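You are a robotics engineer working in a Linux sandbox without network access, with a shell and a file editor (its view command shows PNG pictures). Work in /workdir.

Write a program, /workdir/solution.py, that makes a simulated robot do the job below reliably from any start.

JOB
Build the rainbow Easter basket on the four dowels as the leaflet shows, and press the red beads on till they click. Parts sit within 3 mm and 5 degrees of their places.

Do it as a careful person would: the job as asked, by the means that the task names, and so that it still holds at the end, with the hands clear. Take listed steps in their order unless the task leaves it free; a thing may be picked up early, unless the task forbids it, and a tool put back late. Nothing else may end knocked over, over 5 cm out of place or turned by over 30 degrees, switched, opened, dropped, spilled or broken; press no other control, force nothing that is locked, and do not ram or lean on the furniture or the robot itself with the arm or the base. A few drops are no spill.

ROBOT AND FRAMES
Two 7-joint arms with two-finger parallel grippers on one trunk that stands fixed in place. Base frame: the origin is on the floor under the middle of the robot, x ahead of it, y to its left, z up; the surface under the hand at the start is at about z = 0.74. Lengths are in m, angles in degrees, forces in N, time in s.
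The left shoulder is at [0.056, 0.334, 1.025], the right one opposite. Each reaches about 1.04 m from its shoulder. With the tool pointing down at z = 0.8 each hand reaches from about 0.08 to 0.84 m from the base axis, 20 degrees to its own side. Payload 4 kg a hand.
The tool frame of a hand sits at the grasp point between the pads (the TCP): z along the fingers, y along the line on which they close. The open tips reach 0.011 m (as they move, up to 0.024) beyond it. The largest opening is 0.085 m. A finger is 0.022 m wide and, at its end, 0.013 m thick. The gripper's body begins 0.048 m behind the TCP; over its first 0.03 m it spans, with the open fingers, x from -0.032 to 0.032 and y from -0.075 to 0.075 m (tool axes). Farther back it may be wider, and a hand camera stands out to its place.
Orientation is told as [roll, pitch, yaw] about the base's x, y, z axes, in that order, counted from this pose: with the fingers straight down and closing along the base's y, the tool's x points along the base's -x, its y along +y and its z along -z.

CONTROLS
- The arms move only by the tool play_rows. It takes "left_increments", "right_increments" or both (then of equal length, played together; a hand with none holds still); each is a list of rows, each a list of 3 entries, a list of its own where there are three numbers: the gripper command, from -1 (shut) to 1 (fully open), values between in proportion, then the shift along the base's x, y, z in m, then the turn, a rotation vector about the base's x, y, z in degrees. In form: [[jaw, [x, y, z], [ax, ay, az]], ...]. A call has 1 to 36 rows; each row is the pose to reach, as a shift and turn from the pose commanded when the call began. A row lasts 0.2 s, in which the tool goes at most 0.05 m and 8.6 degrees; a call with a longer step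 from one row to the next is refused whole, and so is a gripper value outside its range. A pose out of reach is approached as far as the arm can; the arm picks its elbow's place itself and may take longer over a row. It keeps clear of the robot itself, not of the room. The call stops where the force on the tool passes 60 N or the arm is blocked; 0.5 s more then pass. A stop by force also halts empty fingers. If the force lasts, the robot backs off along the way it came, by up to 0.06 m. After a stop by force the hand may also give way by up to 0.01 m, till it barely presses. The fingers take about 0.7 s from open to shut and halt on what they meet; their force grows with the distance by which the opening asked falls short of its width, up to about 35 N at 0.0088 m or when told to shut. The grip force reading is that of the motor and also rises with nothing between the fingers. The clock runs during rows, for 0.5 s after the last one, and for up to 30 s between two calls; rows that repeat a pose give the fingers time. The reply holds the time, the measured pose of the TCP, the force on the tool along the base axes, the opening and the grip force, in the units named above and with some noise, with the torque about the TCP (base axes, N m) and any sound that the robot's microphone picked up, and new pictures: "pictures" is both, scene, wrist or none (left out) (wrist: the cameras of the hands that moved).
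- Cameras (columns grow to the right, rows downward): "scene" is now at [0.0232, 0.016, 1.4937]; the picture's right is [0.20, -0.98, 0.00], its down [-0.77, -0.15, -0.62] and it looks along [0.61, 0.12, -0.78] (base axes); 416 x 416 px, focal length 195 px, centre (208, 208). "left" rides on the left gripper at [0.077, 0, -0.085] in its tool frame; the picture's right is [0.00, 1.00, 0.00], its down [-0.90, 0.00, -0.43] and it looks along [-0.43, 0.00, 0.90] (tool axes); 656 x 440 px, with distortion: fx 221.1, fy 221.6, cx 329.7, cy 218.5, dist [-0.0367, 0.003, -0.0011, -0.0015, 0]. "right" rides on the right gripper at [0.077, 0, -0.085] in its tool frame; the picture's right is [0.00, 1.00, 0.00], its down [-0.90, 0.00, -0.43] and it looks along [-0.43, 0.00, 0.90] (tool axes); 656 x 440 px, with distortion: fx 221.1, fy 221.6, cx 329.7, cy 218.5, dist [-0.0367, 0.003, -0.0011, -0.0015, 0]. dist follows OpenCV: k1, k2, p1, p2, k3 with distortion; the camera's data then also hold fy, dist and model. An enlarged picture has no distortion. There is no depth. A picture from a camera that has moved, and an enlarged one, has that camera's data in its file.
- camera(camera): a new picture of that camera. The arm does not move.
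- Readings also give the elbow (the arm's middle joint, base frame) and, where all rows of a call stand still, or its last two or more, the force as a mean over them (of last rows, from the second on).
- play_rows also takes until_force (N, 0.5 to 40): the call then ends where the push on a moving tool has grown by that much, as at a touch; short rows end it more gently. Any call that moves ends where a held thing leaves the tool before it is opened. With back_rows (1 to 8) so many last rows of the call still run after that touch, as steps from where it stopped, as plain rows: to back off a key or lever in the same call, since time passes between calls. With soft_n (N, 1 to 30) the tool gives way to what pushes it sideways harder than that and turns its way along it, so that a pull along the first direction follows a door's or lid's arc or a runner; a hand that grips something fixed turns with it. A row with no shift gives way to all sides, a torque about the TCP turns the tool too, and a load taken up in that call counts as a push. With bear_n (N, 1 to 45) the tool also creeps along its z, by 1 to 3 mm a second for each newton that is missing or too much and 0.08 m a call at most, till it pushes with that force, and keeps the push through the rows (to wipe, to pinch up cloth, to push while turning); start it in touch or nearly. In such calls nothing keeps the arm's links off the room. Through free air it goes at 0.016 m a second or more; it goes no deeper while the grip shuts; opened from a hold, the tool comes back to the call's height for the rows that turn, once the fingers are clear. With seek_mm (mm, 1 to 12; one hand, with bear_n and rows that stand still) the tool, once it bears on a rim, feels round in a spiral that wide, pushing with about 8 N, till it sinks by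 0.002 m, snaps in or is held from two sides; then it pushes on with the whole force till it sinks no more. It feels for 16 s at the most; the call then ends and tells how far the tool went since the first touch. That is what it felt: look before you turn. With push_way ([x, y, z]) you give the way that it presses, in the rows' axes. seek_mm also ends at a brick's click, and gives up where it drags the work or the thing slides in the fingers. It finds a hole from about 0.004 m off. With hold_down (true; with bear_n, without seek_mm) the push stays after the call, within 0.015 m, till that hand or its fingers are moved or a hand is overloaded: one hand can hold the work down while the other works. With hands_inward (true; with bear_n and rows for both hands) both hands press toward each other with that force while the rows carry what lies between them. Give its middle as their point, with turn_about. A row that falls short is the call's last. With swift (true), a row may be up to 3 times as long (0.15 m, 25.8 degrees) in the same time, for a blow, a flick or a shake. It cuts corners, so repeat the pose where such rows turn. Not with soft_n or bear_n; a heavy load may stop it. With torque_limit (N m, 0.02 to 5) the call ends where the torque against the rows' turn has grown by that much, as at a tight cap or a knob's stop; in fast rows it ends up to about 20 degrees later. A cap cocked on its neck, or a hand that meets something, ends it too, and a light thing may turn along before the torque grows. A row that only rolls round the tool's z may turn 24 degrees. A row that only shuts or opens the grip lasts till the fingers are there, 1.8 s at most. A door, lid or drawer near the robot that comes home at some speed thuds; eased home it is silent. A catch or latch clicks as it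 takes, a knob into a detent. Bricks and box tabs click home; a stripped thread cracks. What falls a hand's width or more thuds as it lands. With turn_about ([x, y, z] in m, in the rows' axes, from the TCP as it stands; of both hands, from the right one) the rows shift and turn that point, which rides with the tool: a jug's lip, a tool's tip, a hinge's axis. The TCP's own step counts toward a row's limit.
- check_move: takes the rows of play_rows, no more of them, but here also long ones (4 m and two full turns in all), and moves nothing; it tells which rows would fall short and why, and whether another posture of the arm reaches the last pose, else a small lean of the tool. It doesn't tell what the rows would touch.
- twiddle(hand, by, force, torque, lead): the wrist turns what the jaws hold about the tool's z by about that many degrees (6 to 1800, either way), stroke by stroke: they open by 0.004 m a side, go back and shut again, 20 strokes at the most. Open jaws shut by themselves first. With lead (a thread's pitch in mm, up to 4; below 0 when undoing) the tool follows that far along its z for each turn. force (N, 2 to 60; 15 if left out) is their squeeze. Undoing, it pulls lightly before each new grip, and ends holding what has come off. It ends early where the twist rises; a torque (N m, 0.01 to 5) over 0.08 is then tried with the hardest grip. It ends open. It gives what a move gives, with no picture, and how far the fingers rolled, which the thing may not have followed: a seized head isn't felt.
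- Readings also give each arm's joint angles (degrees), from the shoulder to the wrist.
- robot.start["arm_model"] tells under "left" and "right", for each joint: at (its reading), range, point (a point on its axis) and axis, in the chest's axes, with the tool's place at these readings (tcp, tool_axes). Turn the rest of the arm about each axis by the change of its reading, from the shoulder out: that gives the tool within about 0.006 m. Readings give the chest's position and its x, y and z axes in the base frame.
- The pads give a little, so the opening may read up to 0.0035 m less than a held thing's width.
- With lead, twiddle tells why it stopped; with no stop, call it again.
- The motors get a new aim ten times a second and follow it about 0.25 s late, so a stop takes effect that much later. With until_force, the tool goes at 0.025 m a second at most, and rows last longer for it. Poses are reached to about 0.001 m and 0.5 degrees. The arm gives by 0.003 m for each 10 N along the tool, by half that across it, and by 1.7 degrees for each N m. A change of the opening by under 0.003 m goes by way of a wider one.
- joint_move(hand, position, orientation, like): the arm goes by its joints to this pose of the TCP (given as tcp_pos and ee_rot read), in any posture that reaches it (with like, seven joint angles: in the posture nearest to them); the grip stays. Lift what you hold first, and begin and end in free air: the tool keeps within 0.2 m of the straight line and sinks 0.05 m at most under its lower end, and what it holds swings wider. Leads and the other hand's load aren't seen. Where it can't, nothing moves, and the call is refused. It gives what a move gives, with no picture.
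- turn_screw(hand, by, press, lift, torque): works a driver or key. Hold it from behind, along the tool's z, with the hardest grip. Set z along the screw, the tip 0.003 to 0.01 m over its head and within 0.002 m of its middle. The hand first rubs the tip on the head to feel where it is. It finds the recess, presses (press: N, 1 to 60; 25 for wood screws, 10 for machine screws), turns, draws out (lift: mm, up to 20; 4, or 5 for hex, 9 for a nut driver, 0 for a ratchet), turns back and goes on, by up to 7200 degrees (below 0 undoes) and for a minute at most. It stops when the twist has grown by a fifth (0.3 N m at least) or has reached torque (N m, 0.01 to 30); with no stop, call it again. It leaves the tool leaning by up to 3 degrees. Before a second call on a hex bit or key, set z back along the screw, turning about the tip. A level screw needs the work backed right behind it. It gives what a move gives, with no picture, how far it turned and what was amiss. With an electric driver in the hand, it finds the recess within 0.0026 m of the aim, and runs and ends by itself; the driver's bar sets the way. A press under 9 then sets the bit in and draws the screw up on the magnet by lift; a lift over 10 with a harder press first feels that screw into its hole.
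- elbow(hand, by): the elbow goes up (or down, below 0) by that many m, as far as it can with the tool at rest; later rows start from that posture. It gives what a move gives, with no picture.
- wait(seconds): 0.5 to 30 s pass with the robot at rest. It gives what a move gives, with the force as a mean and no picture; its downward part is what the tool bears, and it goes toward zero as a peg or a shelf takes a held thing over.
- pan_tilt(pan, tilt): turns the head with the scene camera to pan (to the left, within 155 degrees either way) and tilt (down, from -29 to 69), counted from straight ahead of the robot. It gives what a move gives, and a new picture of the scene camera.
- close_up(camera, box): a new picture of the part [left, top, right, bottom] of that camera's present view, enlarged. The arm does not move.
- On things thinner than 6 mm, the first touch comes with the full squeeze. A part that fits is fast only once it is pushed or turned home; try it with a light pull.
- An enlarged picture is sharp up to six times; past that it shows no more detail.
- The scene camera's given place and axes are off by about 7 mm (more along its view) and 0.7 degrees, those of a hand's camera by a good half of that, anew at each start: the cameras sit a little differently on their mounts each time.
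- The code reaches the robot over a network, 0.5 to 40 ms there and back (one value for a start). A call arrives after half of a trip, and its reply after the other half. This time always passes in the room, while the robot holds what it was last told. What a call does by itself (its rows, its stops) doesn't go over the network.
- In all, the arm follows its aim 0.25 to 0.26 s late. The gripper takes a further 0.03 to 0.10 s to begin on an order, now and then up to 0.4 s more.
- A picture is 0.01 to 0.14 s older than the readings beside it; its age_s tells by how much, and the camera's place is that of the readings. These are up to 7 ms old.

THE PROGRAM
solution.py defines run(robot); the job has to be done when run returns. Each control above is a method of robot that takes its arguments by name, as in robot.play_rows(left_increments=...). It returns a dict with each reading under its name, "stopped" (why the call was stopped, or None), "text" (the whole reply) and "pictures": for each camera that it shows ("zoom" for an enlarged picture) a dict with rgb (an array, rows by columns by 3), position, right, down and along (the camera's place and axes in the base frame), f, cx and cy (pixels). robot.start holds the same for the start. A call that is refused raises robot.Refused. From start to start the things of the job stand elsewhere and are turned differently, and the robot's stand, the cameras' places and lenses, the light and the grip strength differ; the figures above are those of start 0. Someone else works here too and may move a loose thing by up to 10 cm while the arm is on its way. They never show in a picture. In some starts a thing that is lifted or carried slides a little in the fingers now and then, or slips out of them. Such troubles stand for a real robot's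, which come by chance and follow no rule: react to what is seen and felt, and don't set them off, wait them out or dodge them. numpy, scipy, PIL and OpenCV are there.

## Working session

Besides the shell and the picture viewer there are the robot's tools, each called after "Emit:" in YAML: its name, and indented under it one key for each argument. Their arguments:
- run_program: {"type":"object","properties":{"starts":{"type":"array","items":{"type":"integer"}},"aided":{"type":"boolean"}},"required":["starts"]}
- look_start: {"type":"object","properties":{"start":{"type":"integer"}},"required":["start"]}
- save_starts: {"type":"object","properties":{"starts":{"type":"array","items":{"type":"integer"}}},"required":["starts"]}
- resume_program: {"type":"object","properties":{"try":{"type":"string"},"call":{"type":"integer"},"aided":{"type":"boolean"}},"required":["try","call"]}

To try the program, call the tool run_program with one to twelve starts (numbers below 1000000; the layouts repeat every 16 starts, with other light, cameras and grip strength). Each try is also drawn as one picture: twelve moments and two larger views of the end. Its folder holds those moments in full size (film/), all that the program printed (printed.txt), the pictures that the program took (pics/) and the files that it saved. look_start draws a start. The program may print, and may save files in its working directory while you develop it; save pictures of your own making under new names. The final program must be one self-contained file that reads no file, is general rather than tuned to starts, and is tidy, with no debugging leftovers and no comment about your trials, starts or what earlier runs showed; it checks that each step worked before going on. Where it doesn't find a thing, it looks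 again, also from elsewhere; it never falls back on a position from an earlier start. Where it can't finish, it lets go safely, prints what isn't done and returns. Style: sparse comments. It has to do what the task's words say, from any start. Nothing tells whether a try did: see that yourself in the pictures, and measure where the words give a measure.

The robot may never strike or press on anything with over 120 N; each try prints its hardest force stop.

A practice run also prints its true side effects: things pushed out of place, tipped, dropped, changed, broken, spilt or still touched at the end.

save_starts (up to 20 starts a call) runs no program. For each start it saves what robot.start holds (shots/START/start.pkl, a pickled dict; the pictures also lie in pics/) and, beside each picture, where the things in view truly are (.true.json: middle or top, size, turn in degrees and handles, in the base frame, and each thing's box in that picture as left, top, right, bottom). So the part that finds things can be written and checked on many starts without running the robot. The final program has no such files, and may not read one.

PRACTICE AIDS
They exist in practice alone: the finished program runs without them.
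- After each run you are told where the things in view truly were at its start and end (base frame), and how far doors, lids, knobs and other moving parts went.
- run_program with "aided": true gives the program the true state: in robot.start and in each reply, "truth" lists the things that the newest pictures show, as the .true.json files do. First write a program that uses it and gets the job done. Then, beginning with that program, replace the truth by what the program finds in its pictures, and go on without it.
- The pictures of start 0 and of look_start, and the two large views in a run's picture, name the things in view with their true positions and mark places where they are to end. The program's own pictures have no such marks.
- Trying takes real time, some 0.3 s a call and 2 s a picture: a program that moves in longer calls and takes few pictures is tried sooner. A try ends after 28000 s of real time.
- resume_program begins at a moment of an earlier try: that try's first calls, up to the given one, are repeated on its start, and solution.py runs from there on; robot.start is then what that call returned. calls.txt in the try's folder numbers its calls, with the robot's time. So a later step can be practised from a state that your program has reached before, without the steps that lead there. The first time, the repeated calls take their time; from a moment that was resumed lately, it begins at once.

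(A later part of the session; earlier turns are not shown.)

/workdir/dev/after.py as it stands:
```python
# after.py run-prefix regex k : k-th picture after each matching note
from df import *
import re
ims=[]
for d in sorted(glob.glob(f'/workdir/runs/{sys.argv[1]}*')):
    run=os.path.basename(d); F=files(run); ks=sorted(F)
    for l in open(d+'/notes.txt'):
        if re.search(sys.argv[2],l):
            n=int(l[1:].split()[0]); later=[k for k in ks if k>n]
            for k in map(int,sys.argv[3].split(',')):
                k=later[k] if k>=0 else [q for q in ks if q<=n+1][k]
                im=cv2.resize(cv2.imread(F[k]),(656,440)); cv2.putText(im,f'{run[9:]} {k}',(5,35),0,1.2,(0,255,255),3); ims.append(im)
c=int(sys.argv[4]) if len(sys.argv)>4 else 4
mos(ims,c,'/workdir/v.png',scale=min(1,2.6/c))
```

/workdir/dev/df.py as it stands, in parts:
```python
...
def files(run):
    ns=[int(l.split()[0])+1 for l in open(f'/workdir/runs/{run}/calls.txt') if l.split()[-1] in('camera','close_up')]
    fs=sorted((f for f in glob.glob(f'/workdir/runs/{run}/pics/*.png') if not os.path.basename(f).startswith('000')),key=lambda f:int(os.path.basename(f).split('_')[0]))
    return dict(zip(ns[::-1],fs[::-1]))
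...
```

```bash
cd /workdir && for s in 115 117 127 102 109 116; do echo "#### $s"; sed -n '/INJECTED drop of white/,$p' runs/016_start$s/notes.txt | cut -c1-200 | head -9; done; cd dev; python after.py 016 "INJECTED drop of white" 0,3 4
```

```text
#### 115
[685 1090s] INJECTED drop of white hoop at [0.3463 0.042  0.9512] rel base [ 0.0006 -0.0006  0.1833] row 19 of 20
[685 1090s] TROUBLE in travel the white hoop slipped out of the fingers
[697 1112s] joint_move [-48.0, 16.5, -3.3, 90.9, 1.4, 72.4, 89.2]
[722 1148s] survey 4 parts leaflet [0.6977 0.1526 0.74  ] 7.6s re[0.5   0.409] re[ 0.53  -0.105] re[ 0.59  -0.073] re[0.244 0.397]
[722 1148s] ====== white 12
[737 1172s]    fit white hoop pics[726, 729, 732, 735, 738] q=0.11 d=[-2.5  0.8  2.7] r=[ 1.8 -3.   1.6]
[737 1172s] hunt False white hoop [0.3457 0.0426 0.7679] y17.3 rp[ 0. -0.] 3.4s
[737 1172s] TROUBLE in next_part no white hoop is to be seen
[770 1221s] survey 4 parts leaflet [0.6977 0.1526 0.74  ] 7.2s re[ 0.59  -0.075] re[0.5   0.409] re[ 0.53  -0.105] re[0.244 0.397]
#### 117
[828 1379s] INJECTED drop of white hoop at [0.4003 0.1224 0.9513] rel base [-0.0013 -0.0006  0.184 ] row 11 of 12
[828 1379s] TROUBLE in travel the white hoop slipped out of the fingers
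[863 1433s] survey 4 parts leaflet [0.7516 0.177  0.74  ] 7.4s re[0.422 0.433] re[ 0.544 -0.181] re[ 0.612 -0.217] re[0.296 0.383]
[863 1433s] ====== white 12
[878 1457s]    fit white hoop pics[867, 870, 873, 876, 879] q=0.15 d=[ 0.  -1.3  0.8] r=[ 5.7 -0.6  0.2]
[878 1457s] hunt False white hoop [0.4016 0.123  0.7673] y-0.9 rp[ 0. -0.] 2.9s
[878 1457s] TROUBLE in next_part no white hoop is to be seen
[913 1511s] survey 4 parts leaflet [0.7516 0.175  0.74  ] 7.3s re[0.422 0.433] re[ 0.612 -0.217] re[ 0.544 -0.181] re[0.296 0.383]
[913 1511s] ====== white 12
#### 127
[657 1029s] INJECTED drop of white hoop at [0.4172 0.1757 0.9515] rel base [-0.001  -0.0005  0.1841] row 11 of 12
[657 1029s] TROUBLE in travel the white hoop slipped out of the fingers
[697 1081s] survey 4 parts leaflet [0.7082 0.1902 0.74  ] 6.3s re[ 0.42  -0.072] re[ 0.558 -0.172] re[0.654 0.458] re[0.296 0.478]
[697 1081s] ====== white 12
[712 1106s]    fit white hoop pics[701, 704, 707, 710, 713] q=0.13 d=[-4.   1.   2.3] r=[-2.3 -0.6 -0.7]
[712 1106s] hunt False white hoop [0.4182 0.1762 0.7674] y-1.6 rp[ 0. -0.] 3.2s
[712 1106s] TROUBLE in next_part no white hoop is to be seen
[746 1160s] survey 4 parts leaflet [0.7082 0.1902 0.74  ] 7.5s re[ 0.42  -0.072] re[0.654 0.458] re[ 0.558 -0.172] re[0.296 0.478]
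[746 1160s] ====== white 12
#### 102
[625 1009s] INJECTED drop of white hoop at [0.4945 0.1912 0.9603] rel base [ 0.0773 -0.0148  0.1924] row 7 of 14
[625 1009s] TROUBLE in travel the white hoop slipped out of the fingers
[659 1060s] survey 4 parts leaflet [0.8032 0.128  0.74  ] 6.6s re[ 0.653 -0.166] re[0.563 0.434] re[0.441 0.478] re[ 0.481 -0.14 ]
[659 1060s] ====== white 12
[674 1085s]    fit white hoop pics[663, 666, 669, 672, 675] q=0.18 d=[-1.  10.1  3.1] r=[ 1.7  3.4 -4.6]
[674 1085s] hunt False white hoop [0.4172 0.206  0.7679] y7.8 rp[ 0. -0.] 3.3s
[674 1085s] TROUBLE in next_part no white hoop is to be seen
[706 1138s] survey 4 parts leaflet [0.8032 0.128  0.74  ] 7.2s re[ 0.653 -0.166] re[0.563 0.434] re[0.441 0.478] re[ 0.481 -0.14 ]
[706 1138s] ====== white 12
#### 109
[662 968s] INJECTED drop of white hoop at [0.3688 0.0454 0.9526] rel base [-0.      0.0004  0.1853] row 13 of 15
[662 968s] TROUBLE in travel the white hoop slipped out of the fingers
[701 1020s] survey 4 parts leaflet [0.7628 0.073  0.74  ] 6.8s re[0.669 0.299] re[0.347 0.443] re[ 0.387 -0.071] re[ 0.519 -0.235]
[701 1020s] ====== white 12
[716 1045s]    fit white hoop pics[705, 708, 711, 714, 717] q=0.10 d=[-1.4  1.6  0.4] r=[7.  6.4 5.3]
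[716 1045s] hunt False white hoop [0.3688 0.045  0.7673] y7.6 rp[ 0. -0.] 3.1s
[716 1045s] TROUBLE in next_part no white hoop is to be seen
[756 1100s] survey 4 parts leaflet [0.7628 0.069  0.74  ] 6.8s re[0.669 0.299] re[0.347 0.443] re[ 0.387 -0.071] re[ 0.519 -0.235]
[756 1100s] ====== white 12
#### 116
[453 635s] INJECTED drop of white hoop at [0.479  0.0662 0.9631] rel base [0.0556 0.0017 0.1958] row 7 of 13
[453 635s] TROUBLE in travel the white hoop slipped out of the fingers
[469 656s] survey 5 parts leaflet [0.8034 0.1045 0.74  ] 3.4s wh[ 0.845 -0.495] re[0.469 0.197] re[0.455 0.473] re[ 0.609 -0.123] re[ 0.383 -0.289]
[469 656s] ====== white 12
[469 656s] TROUBLE in grasp no hand can get at the white hoop
[504 709s] survey 5 parts leaflet [0.8054 0.1205 0.74  ] 7.3s wh[ 0.845 -0.495] re[0.469 0.197] re[ 0.609 -0.123] re[ 0.383 -0.289] re[0.455 0.471]
[504 709s] ====== white 12
[504 709s] TROUBLE in grasp no hand can get at the white hoop
[539 764s] survey 5 parts leaflet [0.8054 0.1205 0.74  ] 7.7s wh[ 0.845 -0.495] re[0.469 0.197] re[ 0.609 -0.123] re[ 0.383 -0.289] re[0.455 0.471]
```

View /workdir/v.png

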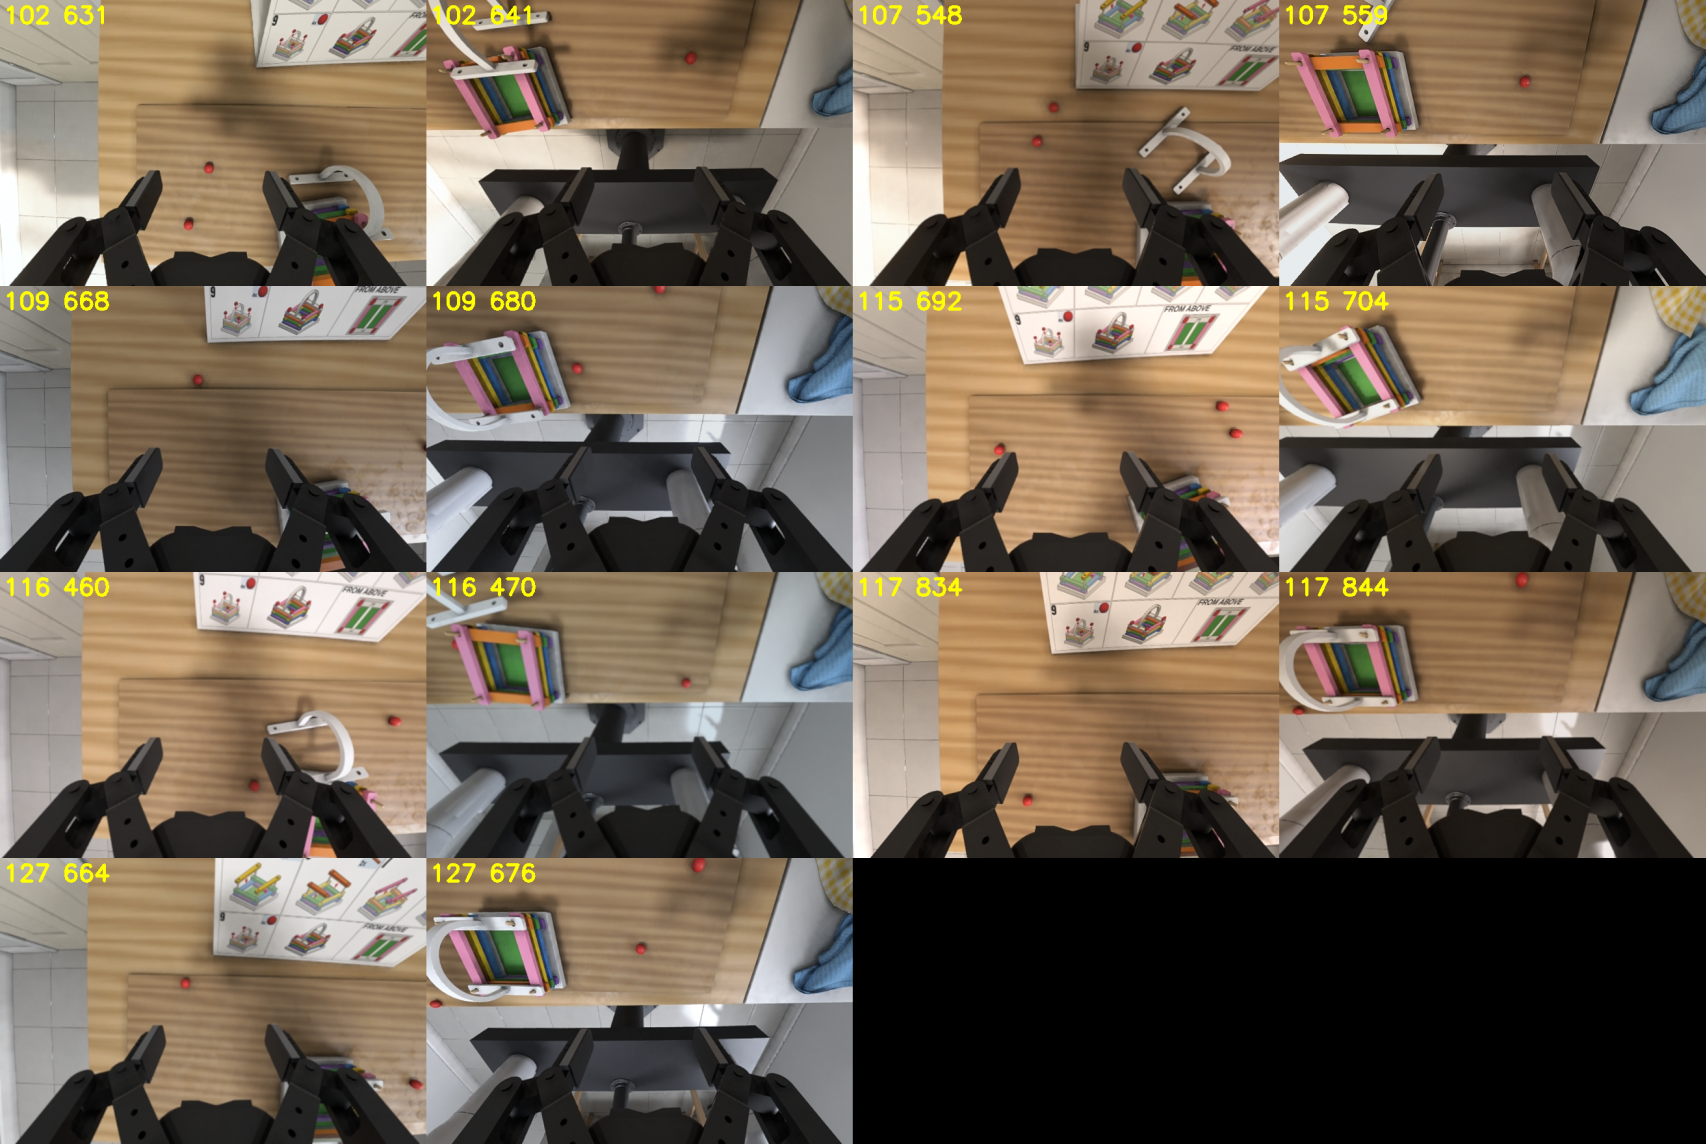

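```bash
cd /workdir && awk -F'[][ ]' '$2>=478 && $2<=830' runs/016_start98/notes.txt | grep -v -E "sink|seat True|joint_move" | cut -c1-190 | head -72
```

```text
[478 830s]    fit green slat pics[479] q=0.90 d=[-0.2  0.2  0.4] r=[-0.2  0.1  0. ]
[482 838s] seat False
[482 838s] free_spot [ 0.3939 -0.0673  0.774 ] lean[2. 6.] 2.5s
[487 848s] lay_down left at [ 0.3982 -0.0677  0.8292] F[-0.8  0.7  0.2] w0.0287
[487 848s] ====== green 5
[487 848s] grasp green slat [ 0.3917 -0.0657  0.7525] y165.1 rp[ 0. -0.] left direct=True lean[ 0. -0.] off0.000 bite3.5 room14 span0.0180 tw35 0.0s
[493 853s]    fit green slat pics[491, 494] q=0.95 d=[ 5.6 -0.2  0.5] r=[-1.1  0.2 -0.4]
[493 853s] grasp green slat [ 0.3863 -0.0641  0.7525] y164.7 rp[ 0. -0.] left direct=True lean[ 0. -0.] off0.000 bite3.5 room14 span0.0180 tw35 0.1s
[497 857s]    fit green slat pics[498] q=0.98 d=[ 0.2  0.  -0. ] r=[ 0.  0. -0.]
[499 860s] shift left at [ 0.3872 -0.0651  0.7789] F[-0.7  0.3  0.6] w0.032 by [ 0.     -0.     -0.0138]
[500 861s] TROUBLE in pick the fingers missed the green slat
[537 923s] survey 12 parts leaflet [0.6232 0.0922 0.74  ] 20.8s gr[ 0.413 -0.072] ye[ 0.563 -0.214] ye[0.407 0.308] or[ 0.245 -0.126] or[0.199 0.304] pi[ 0.367 -0.222] pi[0.563 0.298] wh[ 0.
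[537 923s] ====== green 5
[537 923s] grasp green slat [ 0.4132 -0.0718  0.752 ] y168.0 rp[ 0. -0.] left direct=False lean[ 0. -0.] off-0.040 bite3.0 room14 span0.0180 tw34 7.3s
[543 946s]    fit green slat pics[541, 544] q=0.43 d=[ 9.6 -0.9  0.4] r=[-1.1 -0.4 -3.3]
[543 946s]    fit green slat pics[541, 544] q=0.41 d=[9.6 0.9 3.3] r=[12.1 -2.4 -2.3]
[543 946s]    fit green slat pics[541, 544] q=0.43 d=[11.8 -2.2  1.4] r=[33.7  0.8 -3.3]
[543 946s]    fit green slat pics[541, 544] q=0.41 d=[9.6 3.  1.7] r=[-32.7  -3.2  -1.2]
[543 946s]    fit green slat pics[541, 544] q=0.31 d=[ 6.8 -6.7 -0.9] r=[-39.    3.3   0.6]
[558 970s]    fit green slat pics[547, 550, 553, 556, 559] q=0.94 d=[-1.4 -0.1 -2.1] r=[ 2.5  0.  -0. ]
[558 970s] hunt True green slat [ 0.386  -0.0642  0.7525] y164.7 rp[ 0. -0.] 2.8s
[558 970s] grasp green slat [ 0.386  -0.0642  0.7525] y164.7 rp[ 0. -0.] left direct=False lean[ 5. 19.] off0.006 bite-0.3 room14 span0.0180 tw29 9.2s
[561 986s]    fit green slat pics[562] q=0.97 d=[-0.7 -0.2 -0. ] r=[0. 0. 0.]
[565 990s] shift left at [ 0.3894 -0.0643  0.7754] F[-0.2  0.5 -1.4] w0.0321 by [-0.0035  0.0009 -0.0098]
[568 994s] pick True left at [ 0.3897 -0.0634  0.8191] F[0.1 0.5 0.3] w0.0179 hold z 0.0224 planned 0.0226
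[568 994s] free_spot [ 0.4871 -0.0527  0.7755] lean[20. -0.] 2.1s
[570 1004s] shift left at [ 0.4871 -0.053   0.7755] F[-0.1 -0.7 -0.5] w0.0179 by [-0.     -0.     -0.0284]
[573 1007s] lay_down left at [ 0.4864 -0.0657  0.8129] F[ 0.2  0.1 -0.3] w0.0289
[573 1007s] ====== green 5
[573 1007s] grasp green slat [ 0.487  -0.0507  0.7525] y90.2 rp[ 0. -0.] left direct=True lean[ 0. -0.] off0.000 bite3.5 room14 span0.0180 tw-48 0.1s
[579 1013s]    fit green slat pics[577, 580] q=0.94 d=[ 0.9 -0.2 -0. ] r=[-1.5 -0.1 -0. ]
[579 1013s] grasp green slat [ 0.4871 -0.0497  0.7525] y90.2 rp[ 0. -0.] left direct=True lean[ 0. -0.] off0.000 bite3.5 room14 span0.0180 tw-48 0.1s
[582 1017s]    fit green slat pics[583] q=0.97 d=[-0. -0. -0.] r=[0. 0. 0.]
[586 1021s] shift left at [ 0.4866 -0.0504  0.7776] F[-0.7  0.8  0.8] w0.0327 by [-0.     -0.     -0.0136]
[589 1024s] pick True left at [ 0.4874 -0.0504  0.8195] F[-0.3  0.1 -0.7] w0.018 hold z 0.0251 planned 0.0209
[592 1028s]    fit green slat pics[593] q=0.57 d=[ 1.  -0.2 -1.3] r=[ 0.4  1.1 -0. ]
[592 1028s]    fit green base pics[593] q=0.80 d=[-0.2  0.3  0. ] r=[-0.  -0.  -0.1]
[595 1032s] line_up True left at [0.3554 0.0723 0.8727] F[-0.2  0.6  0.8] w0.018 base [0.3011 0.0744 0.767 ] y-0.4 rp[ 0. -0.] err[-0.4 -0.1 56.8] tw-48 lean[ 1.5 -0. ]
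[597 1035s]    fit green slat pics[598] q=0.77 d=[-0.   0.2  0.7] r=[-0.  -1.1 -0.1]
[603 1042s]    fit green slat pics[604] q=0.99 d=[ 1.1 -0.5  0.9] r=[-0.   0.4  0. ]
[603 1042s] ====== yellow 6
[603 1042s] grasp yellow slat [0.4072 0.3082 0.752 ] y100.0 rp[ 0. -0.] left direct=True lean[ 0. -0.] off0.000 bite3.0 room14 span0.0180 tw-76 0.2s
[609 1048s]    fit yellow slat pics[607, 610] q=0.94 d=[-0.5 -0.1  0.8] r=[-1.3  0.2  2. ]
[609 1048s] grasp yellow slat [0.4074 0.3077 0.7525] y102.0 rp[ 0. -0.] left direct=True lean[ 0. -0.] off0.000 bite3.5 room14 span0.0180 tw-74 0.1s
[613 1052s]    fit yellow slat pics[614] q=0.98 d=[ 0.3  0.2 -0. ] r=[-0.  0. -0.]
[617 1057s] shift left at [0.4075 0.3087 0.773 ] F[ 0.3 -0.1 -0.5] w0.0317 by [ 0.     -0.     -0.0129]
[620 1060s] pick True left at [0.4059 0.3093 0.8149] F[-0.4 -0.2 -0.9] w0.018 hold z 0.0205 planned 0.0209
[624 1065s]    fit yellow slat pics[625] q=0.99 d=[-0.4  0.1  1. ] r=[-0.5  9.7 -0.2]
[624 1065s]    fit green base pics[625] q=0.77 d=[0.1 0.2 0. ] r=[-0.   0.   0.3]
[627 1068s]    fit yellow slat pics[628] q=0.99 d=[-0.   0.3  0.9] r=[-0.5  8.1  0.1]
[627 1068s]    fit green base pics[628] q=0.78 d=[ 0.2 -0.3  0. ] r=[-0.  0.  0.]
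[630 1072s]    fit yellow slat pics[631] q=0.99 d=[ 0.3 -0.1  1.4] r=[0.6 9.2 0.4]
[630 1072s]    fit green base pics[631] q=0.74 d=[-0.3 -0.1  0. ] r=[-0.   0.   0.1]
[633 1075s]    fit yellow slat pics[634] q=0.99 d=[ 0.4 -0.2  0.6] r=[ 0.3 11.5  0.1]
[633 1075s]    fit green base pics[634] q=0.75 d=[ 0.2 -0.1  0. ] r=[-0.   0.   0.1]
[633 1075s] line_up False left at [0.3087 0.1294 0.8677] F[0.  0.7 5.9] w0.018 base [0.3013 0.0741 0.767 ] y0.1 rp[ 0. -0.]
[633 1075s] seat False
[633 1075s] free_spot [0.3545 0.2379 0.7738] lean[ 0. 38.] 2.4s
[638 1086s] lay_down left at [0.3792 0.2366 0.8134] F[ 0.4 -0.3 -0.4] w0.029
[638 1086s] ====== yellow 6
[638 1086s] grasp yellow slat [0.3429 0.2367 0.7525] y179.8 rp[ 0. -0.] left direct=True lean[ 0. -0.] off0.000 bite3.5 room14 span0.0180 tw19 0.0s
[644 1091s]    fit yellow slat pics[642, 645] q=0.95 d=[-0.8  0.7  0.4] r=[-0.9  0.1 -0.2]
[644 1091s] grasp yellow slat [0.3437 0.236  0.7525] y179.6 rp[ 0. -0.] left direct=True lean[ 0. -0.] off0.000 bite3.5 room14 span0.0180 tw18 0.0s
[647 1095s]    fit yellow slat pics[648] q=0.99 d=[ 0.1  0.1 -0. ] r=[-0.  0.  0.]
[650 1098s] shift left at [0.3447 0.2368 0.781 ] F[ 0.1 -0.4  0.4] w0.0316 by [ 0.      0.     -0.0136]
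[650 1098s] TROUBLE in pick the fingers met something beside the yellow slat
[685 1153s] survey 10 parts leaflet [0.6233 0.0921 0.74  ] 15.6s ye[ 0.563 -0.214] ye[0.343 0.236] or[ 0.245 -0.124] or[0.199 0.304] pi[ 0.367 -0.222] pi[0.563 0.298] re[ 0.257 -0.322] re[0.
[685 1153s] ====== yellow 6
[685 1153s] grasp yellow slat [0.3433 0.2361 0.752 ] y0.0 rp[ 0. -0.] left direct=True lean[ 0. -0.] off0.012 bite3.0 room14 span0.0180 tw20 4.1s
[691 1169s]    fit yellow slat pics[689, 692] q=0.95 d=[ 0.4 -0.1  1.1] r=[ 0.8 -0.2 -0.4]
[691 1169s] grasp yellow slat [0.3436 0.236  0.7525] y-0.4 rp[ 0. -0.] left direct=True lean[ 0. -0.] off-0.012 bite3.5 room14 span0.0180 tw18 4.2s
[694 1177s]    fit yellow slat pics[695] q=0.98 d=[ 0.  0. -0.] r=[-0. -0. -0.]
```

```bash
cd /workdir && awk -F'[][ ]' '$2>=40 && $2<=215' runs/016_start124/notes.txt | grep -v -E "sink|seat True|joint_move" | cut -c1-190 | head -50; grep -A9 "====== purple" runs/015_start108/notes.txt | grep -E "grasp|pick|shift" | cut -c1-190 | head -12
```

```text
[50 86s] survey 17 parts leaflet [0.8498 0.0321 0.74  ] 12.8s pu[0.552 0.274] pu[0.404 0.044] bl[0.714 0.274] bl[ 0.662 -0.124] gr[0.496 0.498] gr[ 0.582 -0.108] ye[ 0.736 -0.19 ] ye[0.602 0
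[50 86s] ====== purple 0
[50 86s] grasp purple slat [0.5518 0.2741 0.752 ] y92.0 rp[ 0. -0.] left direct=True lean[ 0. -0.] off0.000 bite3.0 room14 span0.0180 tw-81 0.6s
[56 106s]    fit purple slat pics[54, 57] q=0.90 d=[ 0.8 -0.9  0.6] r=[-1.7  0.1 -0. ]
[56 106s] grasp purple slat [0.5527 0.2748 0.7525] y92.0 rp[ 0. -0.] left direct=True lean[ 0. -0.] off0.000 bite3.5 room9 span0.0180 tw-81 0.5s
[59 110s]    fit purple slat pics[60] q=0.98 d=[ 0.1 -0.1 -0. ] r=[-0.  0.  0.]
[63 115s] shift left at [0.5538 0.2751 0.7726] F[0.2 0.4 0.1] w0.0274 by [ 0.     -0.     -0.0126]
[66 118s] pick True left at [0.5538 0.2754 0.816 ] F[-0.1 -0.5  0.7] w0.0179 hold z 0.0201 planned 0.0209
[69 122s]    fit purple slat pics[70] q=0.97 d=[-0.4  0.2  0.3] r=[-0.1  0.2  0.1]
[69 122s]    fit green base pics[70] q=0.96 d=[-0.2 -0.6 -0. ] r=[-0.   0.  -0.1]
[70 124s] line_up True left at [0.4729 0.0653 0.8659] F[0.  0.  0.1] w0.0179 base [0.5275 0.0595 0.7676] y-6.0 rp[ 0. -0.] err[-0.2 -0.1 74. ] tw-63 lean[ 0.4 -0. ]
[72 126s]    fit purple slat pics[73] q=0.98 d=[ 0.3 -0.  -0.4] r=[ 0.5 -0.2 -0. ]
[78 135s]    fit purple slat pics[79] q=0.99 d=[-0.5  0.6 -0.6] r=[ 0.1 -0.1 -0.4]
[78 135s] ====== purple 1
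[78 135s] grasp purple slat [0.4038 0.0441 0.752 ] y92.0 rp[ 0. -0.] left direct=True lean[ 0. -0.] off0.006 bite3.0 room14 span0.0180 tw-49 3.5s
[84 144s]    fit purple slat pics[82, 85] q=0.61 d=[ 0.1  0.4 -5.3] r=[10.1 -0.3 -2. ]
[84 144s]    fit purple slat pics[82, 85] q=0.67 d=[ 0.4 -1.  -2. ] r=[-10.6  -0.8  -1.8]
[84 144s]    fit purple slat pics[82, 85] q=0.92 d=[ 0.4  1.1 -0.8] r=[ 0.1  1.2 -1.7]
[84 144s] grasp purple slat [0.4033 0.0445 0.7487] y90.0 rp[-34.9  -0. ] left direct=False lean[  0. -10.] off0.025 bite2.1 room14 span0.0201 tw-48 7.8s
[87 156s]    fit purple slat pics[88] q=0.99 d=[-0.2  0.   0. ] r=[ 0. -0.  0.]
[89 159s] shift left at [0.3997 0.07   0.7715] F[ 0.2 -0.1 -0.4] w0.034 by [ 0.0019 -0.     -0.011 ]
[90 160s]    reply: stopped in row 1 (left hand): the held thing left the tool
[90 160s] TROUBLE in pick the fingers missed the purple slat
[106 181s] survey 16 parts leaflet [0.8495 0.0315 0.74  ] 12.1s pu[0.404 0.043] bl[0.716 0.273] bl[ 0.662 -0.125] gr[0.496 0.497] gr[ 0.582 -0.109] ye[ 0.736 -0.191] ye[0.602 0.303] or[0.408
[106 181s] ====== purple 1
[106 181s] grasp purple slat [0.4035 0.0435 0.752 ] y92.0 rp[ 0. -0.] right direct=True lean[ 0. -0.] off-0.006 bite3.0 room14 span0.0180 tw44 4.3s
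[112 204s]    fit purple slat pics[110, 113] q=0.97 d=[-0.1  1.3 -2.7] r=[-29.8   0.3  -2. ]
[112 204s] grasp purple slat [0.4023 0.0433 0.7493] y90.0 rp[-29.8  -0.2] right direct=False lean[ 0. -5.] off-0.025 bite1.5 room14 span0.0201 tw38 8.9s
[115 216s]    fit purple slat pics[116] q=0.98 d=[ 0.1  0.1 -0. ] r=[-0. -0.  0.]
[118 220s] shift right at [0.399  0.0685 0.7731] F[-0.1 -0.5  0.4] w0.0339 by [ 0.001   0.     -0.0113]
[119 222s] TROUBLE in pick the fingers missed the purple slat
[155 281s] survey 16 parts leaflet [0.8495 0.0315 0.74  ] 23.4s pu[0.394 0.045] bl[0.716 0.273] bl[ 0.662 -0.127] gr[0.496 0.499] gr[ 0.582 -0.109] ye[0.602 0.303] ye[ 0.736 -0.191] or[0.408
[155 281s] ====== purple 1
[155 281s] grasp purple slat [0.3935 0.0455 0.752 ] y92.0 rp[ 0. -0.] left direct=True lean[-6. -0.] off-0.000 bite1.9 room14 span0.0180 tw129 4.1s
[162 310s]    fit purple slat pics[160, 163] q=0.99 d=[-1.8  0.8 -7.5] r=[ 1.4  0.  -1.1]
[162 310s] grasp purple slat [0.3928 0.0437 0.7445] y90.9 rp[ 0. -0.] left direct=False lean[-12.  -0.] off-0.051 bite1.2 room9 span0.0180 tw118 7.6s
[165 322s]    fit purple slat pics[166] q=0.96 d=[ 0.   0.2 -0. ] r=[-0. -0. -0.]
[167 325s] shift left at [0.392  0.1024 0.7736] F[-0.1  0.3  0. ] w0.0267 by [ 0.     -0.0022 -0.0104]
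[171 330s] shift left at [0.3803 0.1026 0.7682] F[ 0.2  0.2 -0.2] w0.0269 by [-0.     -0.     -0.0003]
[174 333s] pick True left at [0.3803 0.103  0.8103] F[0.7 0.4 0.3] w0.018 hold z 0.0350 planned 0.0340
[174 333s] free_spot [0.5443 0.3314 0.7762] lean[-10.   6.] 3.6s
[176 344s] shift left at [0.5455 0.3306 0.776 ] F[-0.1  0.3  0.2] w0.018 by [-0.     -0.     -0.0276]
[179 347s] lay_down left at [0.5498 0.3385 0.8158] F[-0.5 -0.6 -0.8] w0.0293
[179 347s] ====== purple 1
[179 347s] grasp purple slat [0.5168 0.2812 0.7525] y60.0 rp[ 0. -0.] left direct=True lean[ 0. -0.] off0.000 bite3.5 room14 span0.0180 tw67 0.1s
[185 354s]    fit purple slat pics[183, 186] q=0.98 d=[-3.2  0.  -0.2] r=[1.  0.3 0. ]
[185 354s] grasp purple slat [0.5152 0.2784 0.7525] y60.0 rp[ 0. -0.] left direct=True lean[ 0. -0.] off0.000 bite3.5 room14 span0.0180 tw67 0.2s
[189 358s]    fit purple slat pics[190] q=0.99 d=[-0.1  0.  -0. ] r=[-0.  0.  0.]
[191 362s] shift left at [0.5165 0.2782 0.7719] F[-0.2 -0.3 -0.2] w0.0318 by [ 0.     -0.     -0.0145]
[194 366s] pick True left at [0.5159 0.2782 0.8151] F[ 0.2 -0.8 -0.1] w0.018 hold z 0.0194 planned 0.0209
[50 78s] grasp purple slat [0.5543 0.274  0.752 ] y92.0 rp[ 0. -0.] left direct=True lean[ 0. -0.] off0.000 bite3.0 room9 span0.0180 tw-81 0.9s
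[56 97s] grasp purple slat [0.553  0.2753 0.7525] y92.0 rp[ 0. -0.] left direct=True lean[ 0. -0.] off0.000 bite3.5 room9 span0.0180 tw-81 0.5s
[62 106s] shift left at [0.5532 0.2764 0.7721] F[ 0.3  0.  -0.1] w0.0278 by [ 0.     -0.     -0.0132]
[65 109s] pick True left at [0.5538 0.2758 0.8143] F[-0.1  0.1 -0.7] w0.0179 hold z 0.0196 planned 0.0209
[82 130s] grasp purple slat [0.4043 0.044  0.752 ] y92.0 rp[ 0. -0.] left direct=True lean[ 0. -0.] off0.012 bite3.0 room14 span0.0180 tw-49 3.0s
[88 137s] grasp purple slat [0.4036 0.0446 0.7486] y89.9 rp[-35.1  -0.1] left direct=False lean[  0. -10.] off0.025 bite2.0 room14 span0.0201 tw-48 6.0s
[93 151s] shift left at [0.4007 0.0706 0.7699] F[ 0.3 -0.4  0.5] w0.0346 by [ 0.002   0.     -0.0113]
[96 154s] pick True left at [0.3994 0.0706 0.8129] F[ 0.  -0.8 -0.2] w0.009 hold z 0.0215 planned 0.0221
[101 166s] grasp purple slat [0.5487 0.2053 0.7525] y149.8 rp[ 0. -0.] left direct=True lean[ 0. -0.] off0.000 bite3.5 room14 span0.0180 tw-16 0.1s
[107 171s] grasp purple slat [0.5503 0.2046 0.7575] y149.7 rp[90.   0.3] left direct=False lean[-0. -0.] off-0.000 bite3.5 room14 span0.0090 tw-16 8.6s
[113 188s] shift left at [0.5507 0.2044 0.7793] F[1.  0.6 1.2] w0.0228 by [ 0.0001 -0.0001 -0.0135]
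[116 190s] pick True left at [0.5522 0.2046 0.8223] F[-0.7  0.2 -1. ] w0.0087 hold z 0.0215 planned 0.0210
```

```bash
cd /workdir && awk -F'[][ ]' '$2>=412 && $2<=482' runs/016_start98/notes.txt | grep -v -E "joint_move" | cut -c1-190 | head -40; cd dev; python - <<'EOF'
from df import *
F=files('016_start98'); ks=[k for k in sorted(F) if 412<=k<=630]; print(ks)
ims=[]
for k in ks:
    if k<500 or k in(503,507,510,513,547,550,562,577,593,607,625):
        im=cv2.resize(cv2.imread(F[k]),(656,440)); cv2.putText(im,f'{k}',(5,35),0,1.2,(0,255,255),3); ims.append(im)
mos(ims,6,'/workdir/v.png',scale=.45)
EOF
```

```text
[412 749s] pick True left at [0.2871 0.3718 0.8156] F[ 0.7 -0.1  0.1] w0.0179 hold z 0.0213 planned 0.0221
[415 756s]    fit green slat pics[416] q=0.89 d=[-0.7  0.2 -0.1] r=[ 0.   0.  -0.1]
[415 756s]    fit green base pics[416] q=0.90 d=[ 1.6  0.2 -0. ] r=[-0.  0. -0.]
[419 759s] line_up True left at [0.247  0.0714 0.8678] F[-0.7 -0.2 -0.7] w0.0179 base [0.302  0.0746 0.767 ] y0.1 rp[ 0. -0.] err[ 0.1 -0.2 57. ] tw-33 lean[6.  0.1]
[420 762s] sink left 0.6 left at [0.247  0.071  0.8564] F[-0.6  1.   0.7] w0.0179
[421 762s]    fit green slat pics[422] q=0.90 d=[-0.  0. -0.] r=[0.3 0.  0.1]
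[422 765s] sink left -1.0 left at [0.2469 0.0711 0.8138] F[0.9 0.9 0.3] w0.0179
[423 766s] sink left 1.7 left at [0.2469 0.0706 0.8115] F[ 0.1  0.2 -0.5] w0.0179
[425 769s] seat True
[427 770s]    fit green slat pics[428] q=0.87 d=[0.8 0.1 0.3] r=[-0.2  0.3 -0.2]
[427 770s] ====== green 5
[427 770s] grasp green slat [ 0.4232 -0.0982  0.7525] y134.9 rp[ 0. -0.] left direct=True lean[ 0. -0.] off0.000 bite3.5 room14 span0.0180 tw5 0.0s
[434 776s]    fit green slat pics[432, 435] q=0.96 d=[-1.   0.2 -0.4] r=[-1.7 -0.2  0.1]
[434 776s] grasp green slat [ 0.4238 -0.099   0.7525] y134.9 rp[ 0. -0.] left direct=True lean[ 0. -0.] off0.000 bite3.5 room14 span0.0180 tw5 0.0s
[438 781s]    fit green slat pics[439] q=0.97 d=[ 0.1  0.1 -0. ] r=[-0.  0.  0.]
[441 785s] shift left at [ 0.4249 -0.099   0.7741] F[-0.2  0.3 -0.1] w0.0317 by [ 0.     -0.     -0.0136]
[444 788s] pick True left at [ 0.4255 -0.099   0.8155] F[ 0.5  0.  -1.7] w0.0181 hold z 0.0216 planned 0.0209
[447 793s]    fit green slat pics[448] q=0.90 d=[ 1.  -0.5 -0.9] r=[ 0.1  0.6 -0. ]
[447 793s]    fit green base pics[448] q=0.84 d=[-0.1  0.  -0. ] r=[-0. -0. -0.]
[453 798s] line_up True left at [0.3565 0.0732 0.8685] F[-1.1  0.2 -0.1] w0.0181 base [0.3019 0.0747 0.767 ] y0.0 rp[ 0. -0.] err[ 0.3 -0.3 56.5] tw-49 lean[ 0.6 -0.3]
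[454 801s] sink left 0.9 left at [0.3562 0.0727 0.8579] F[-0.4 -0.3 -0.2] w0.0181
[455 801s]    fit green slat pics[456] q=0.90 d=[-0.   0.5 -0.2] r=[-0.8 -0.1  0. ]
[456 804s] sink left 3.1 left at [0.3561 0.0734 0.8193] F[0.  0.8 1.6] w0.0181
[457 804s] sink left 2.4 left at [0.3559 0.0735 0.8186] F[-0.4  0.8  6. ] w0.0181
[458 806s] sink left 5.7 left at [0.3564 0.0733 0.8169] F[1.2 0.1 1.2] w0.0181
[462 810s]    fit green slat pics[463] q=0.90 d=[-0.2  0.   0.2] r=[ 0.1  3.3 -0.1]
[462 810s]    fit green base pics[463] q=0.87 d=[-1.2 -0.4 -0. ] r=[ 0.  -0.  -0.3]
[463 812s] line_up True left at [0.3557 0.0722 0.8686] F[-0.5 -0.2  0.4] w0.0181 base [0.3007 0.0742 0.767 ] y-0.2 rp[ 0. -0.] err[-0.1  0.2 56.7] tw-47 lean[3.4 0.4]
[464 815s] sink left 0.3 left at [0.3553 0.0723 0.8572] F[ 1.1  0.1 -1.3] w0.0181
[465 815s]    fit green slat pics[466] q=0.91 d=[ 0.2 -0.3  0.1] r=[0.2 0.  0. ]
[466 818s] sink left 3.0 left at [0.3562 0.0726 0.8189] F[ 0.9 -0.1  2. ] w0.0181
[467 818s] sink left 2.2 left at [0.3564 0.0726 0.8181] F[-0.2  0.5  4.9] w0.0181
[468 820s] sink left 6.0 left at [0.3567 0.0721 0.8169] F[ 1.2 -0.8  1.5] w0.0181
[472 824s]    fit green slat pics[473] q=0.89 d=[-0.2 -0.1  0.4] r=[-0.   2.7 -0. ]
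[472 824s]    fit green base pics[473] q=0.87 d=[ 0.6 -0.1 -0. ] r=[ 0.  -0.  -0.1]
[476 828s] line_up True left at [0.3563 0.0709 0.8679] F[-0.1 -0.1  0.4] w0.0181 base [0.3012 0.0742 0.767 ] y-0.3 rp[ 0. -0.] err[ 0.3  0.2 56.6] tw-46 lean[6.5 0.4]
[477 830s] sink left 0.4 left at [0.3566 0.0711 0.8567] F[-0.1  0.  -0.8] w0.0181
[478 830s]    fit green slat pics[479] q=0.90 d=[-0.2  0.2  0.4] r=[-0.2  0.1  0. ]
[479 833s] sink left 3.9 left at [0.357  0.0704 0.8188] F[-1.3 -0.6  1.3] w0.0181
[480 834s] sink left 3.0 left at [0.3569 0.0704 0.8179] F[0.  0.8 1.3] w0.0181
[416, 422, 428, 432, 435, 439, 448, 456, 463, 466, 473, 479, 491, 494, 498, 506, 509, 513, 516, 520, 524, 528, 532, 535, 538, 541, 544, 547, 550, 553, 556, 559, 562, 577, 580, 583, 593, 598, 604, 607, 610, 614, 625, 628]
```

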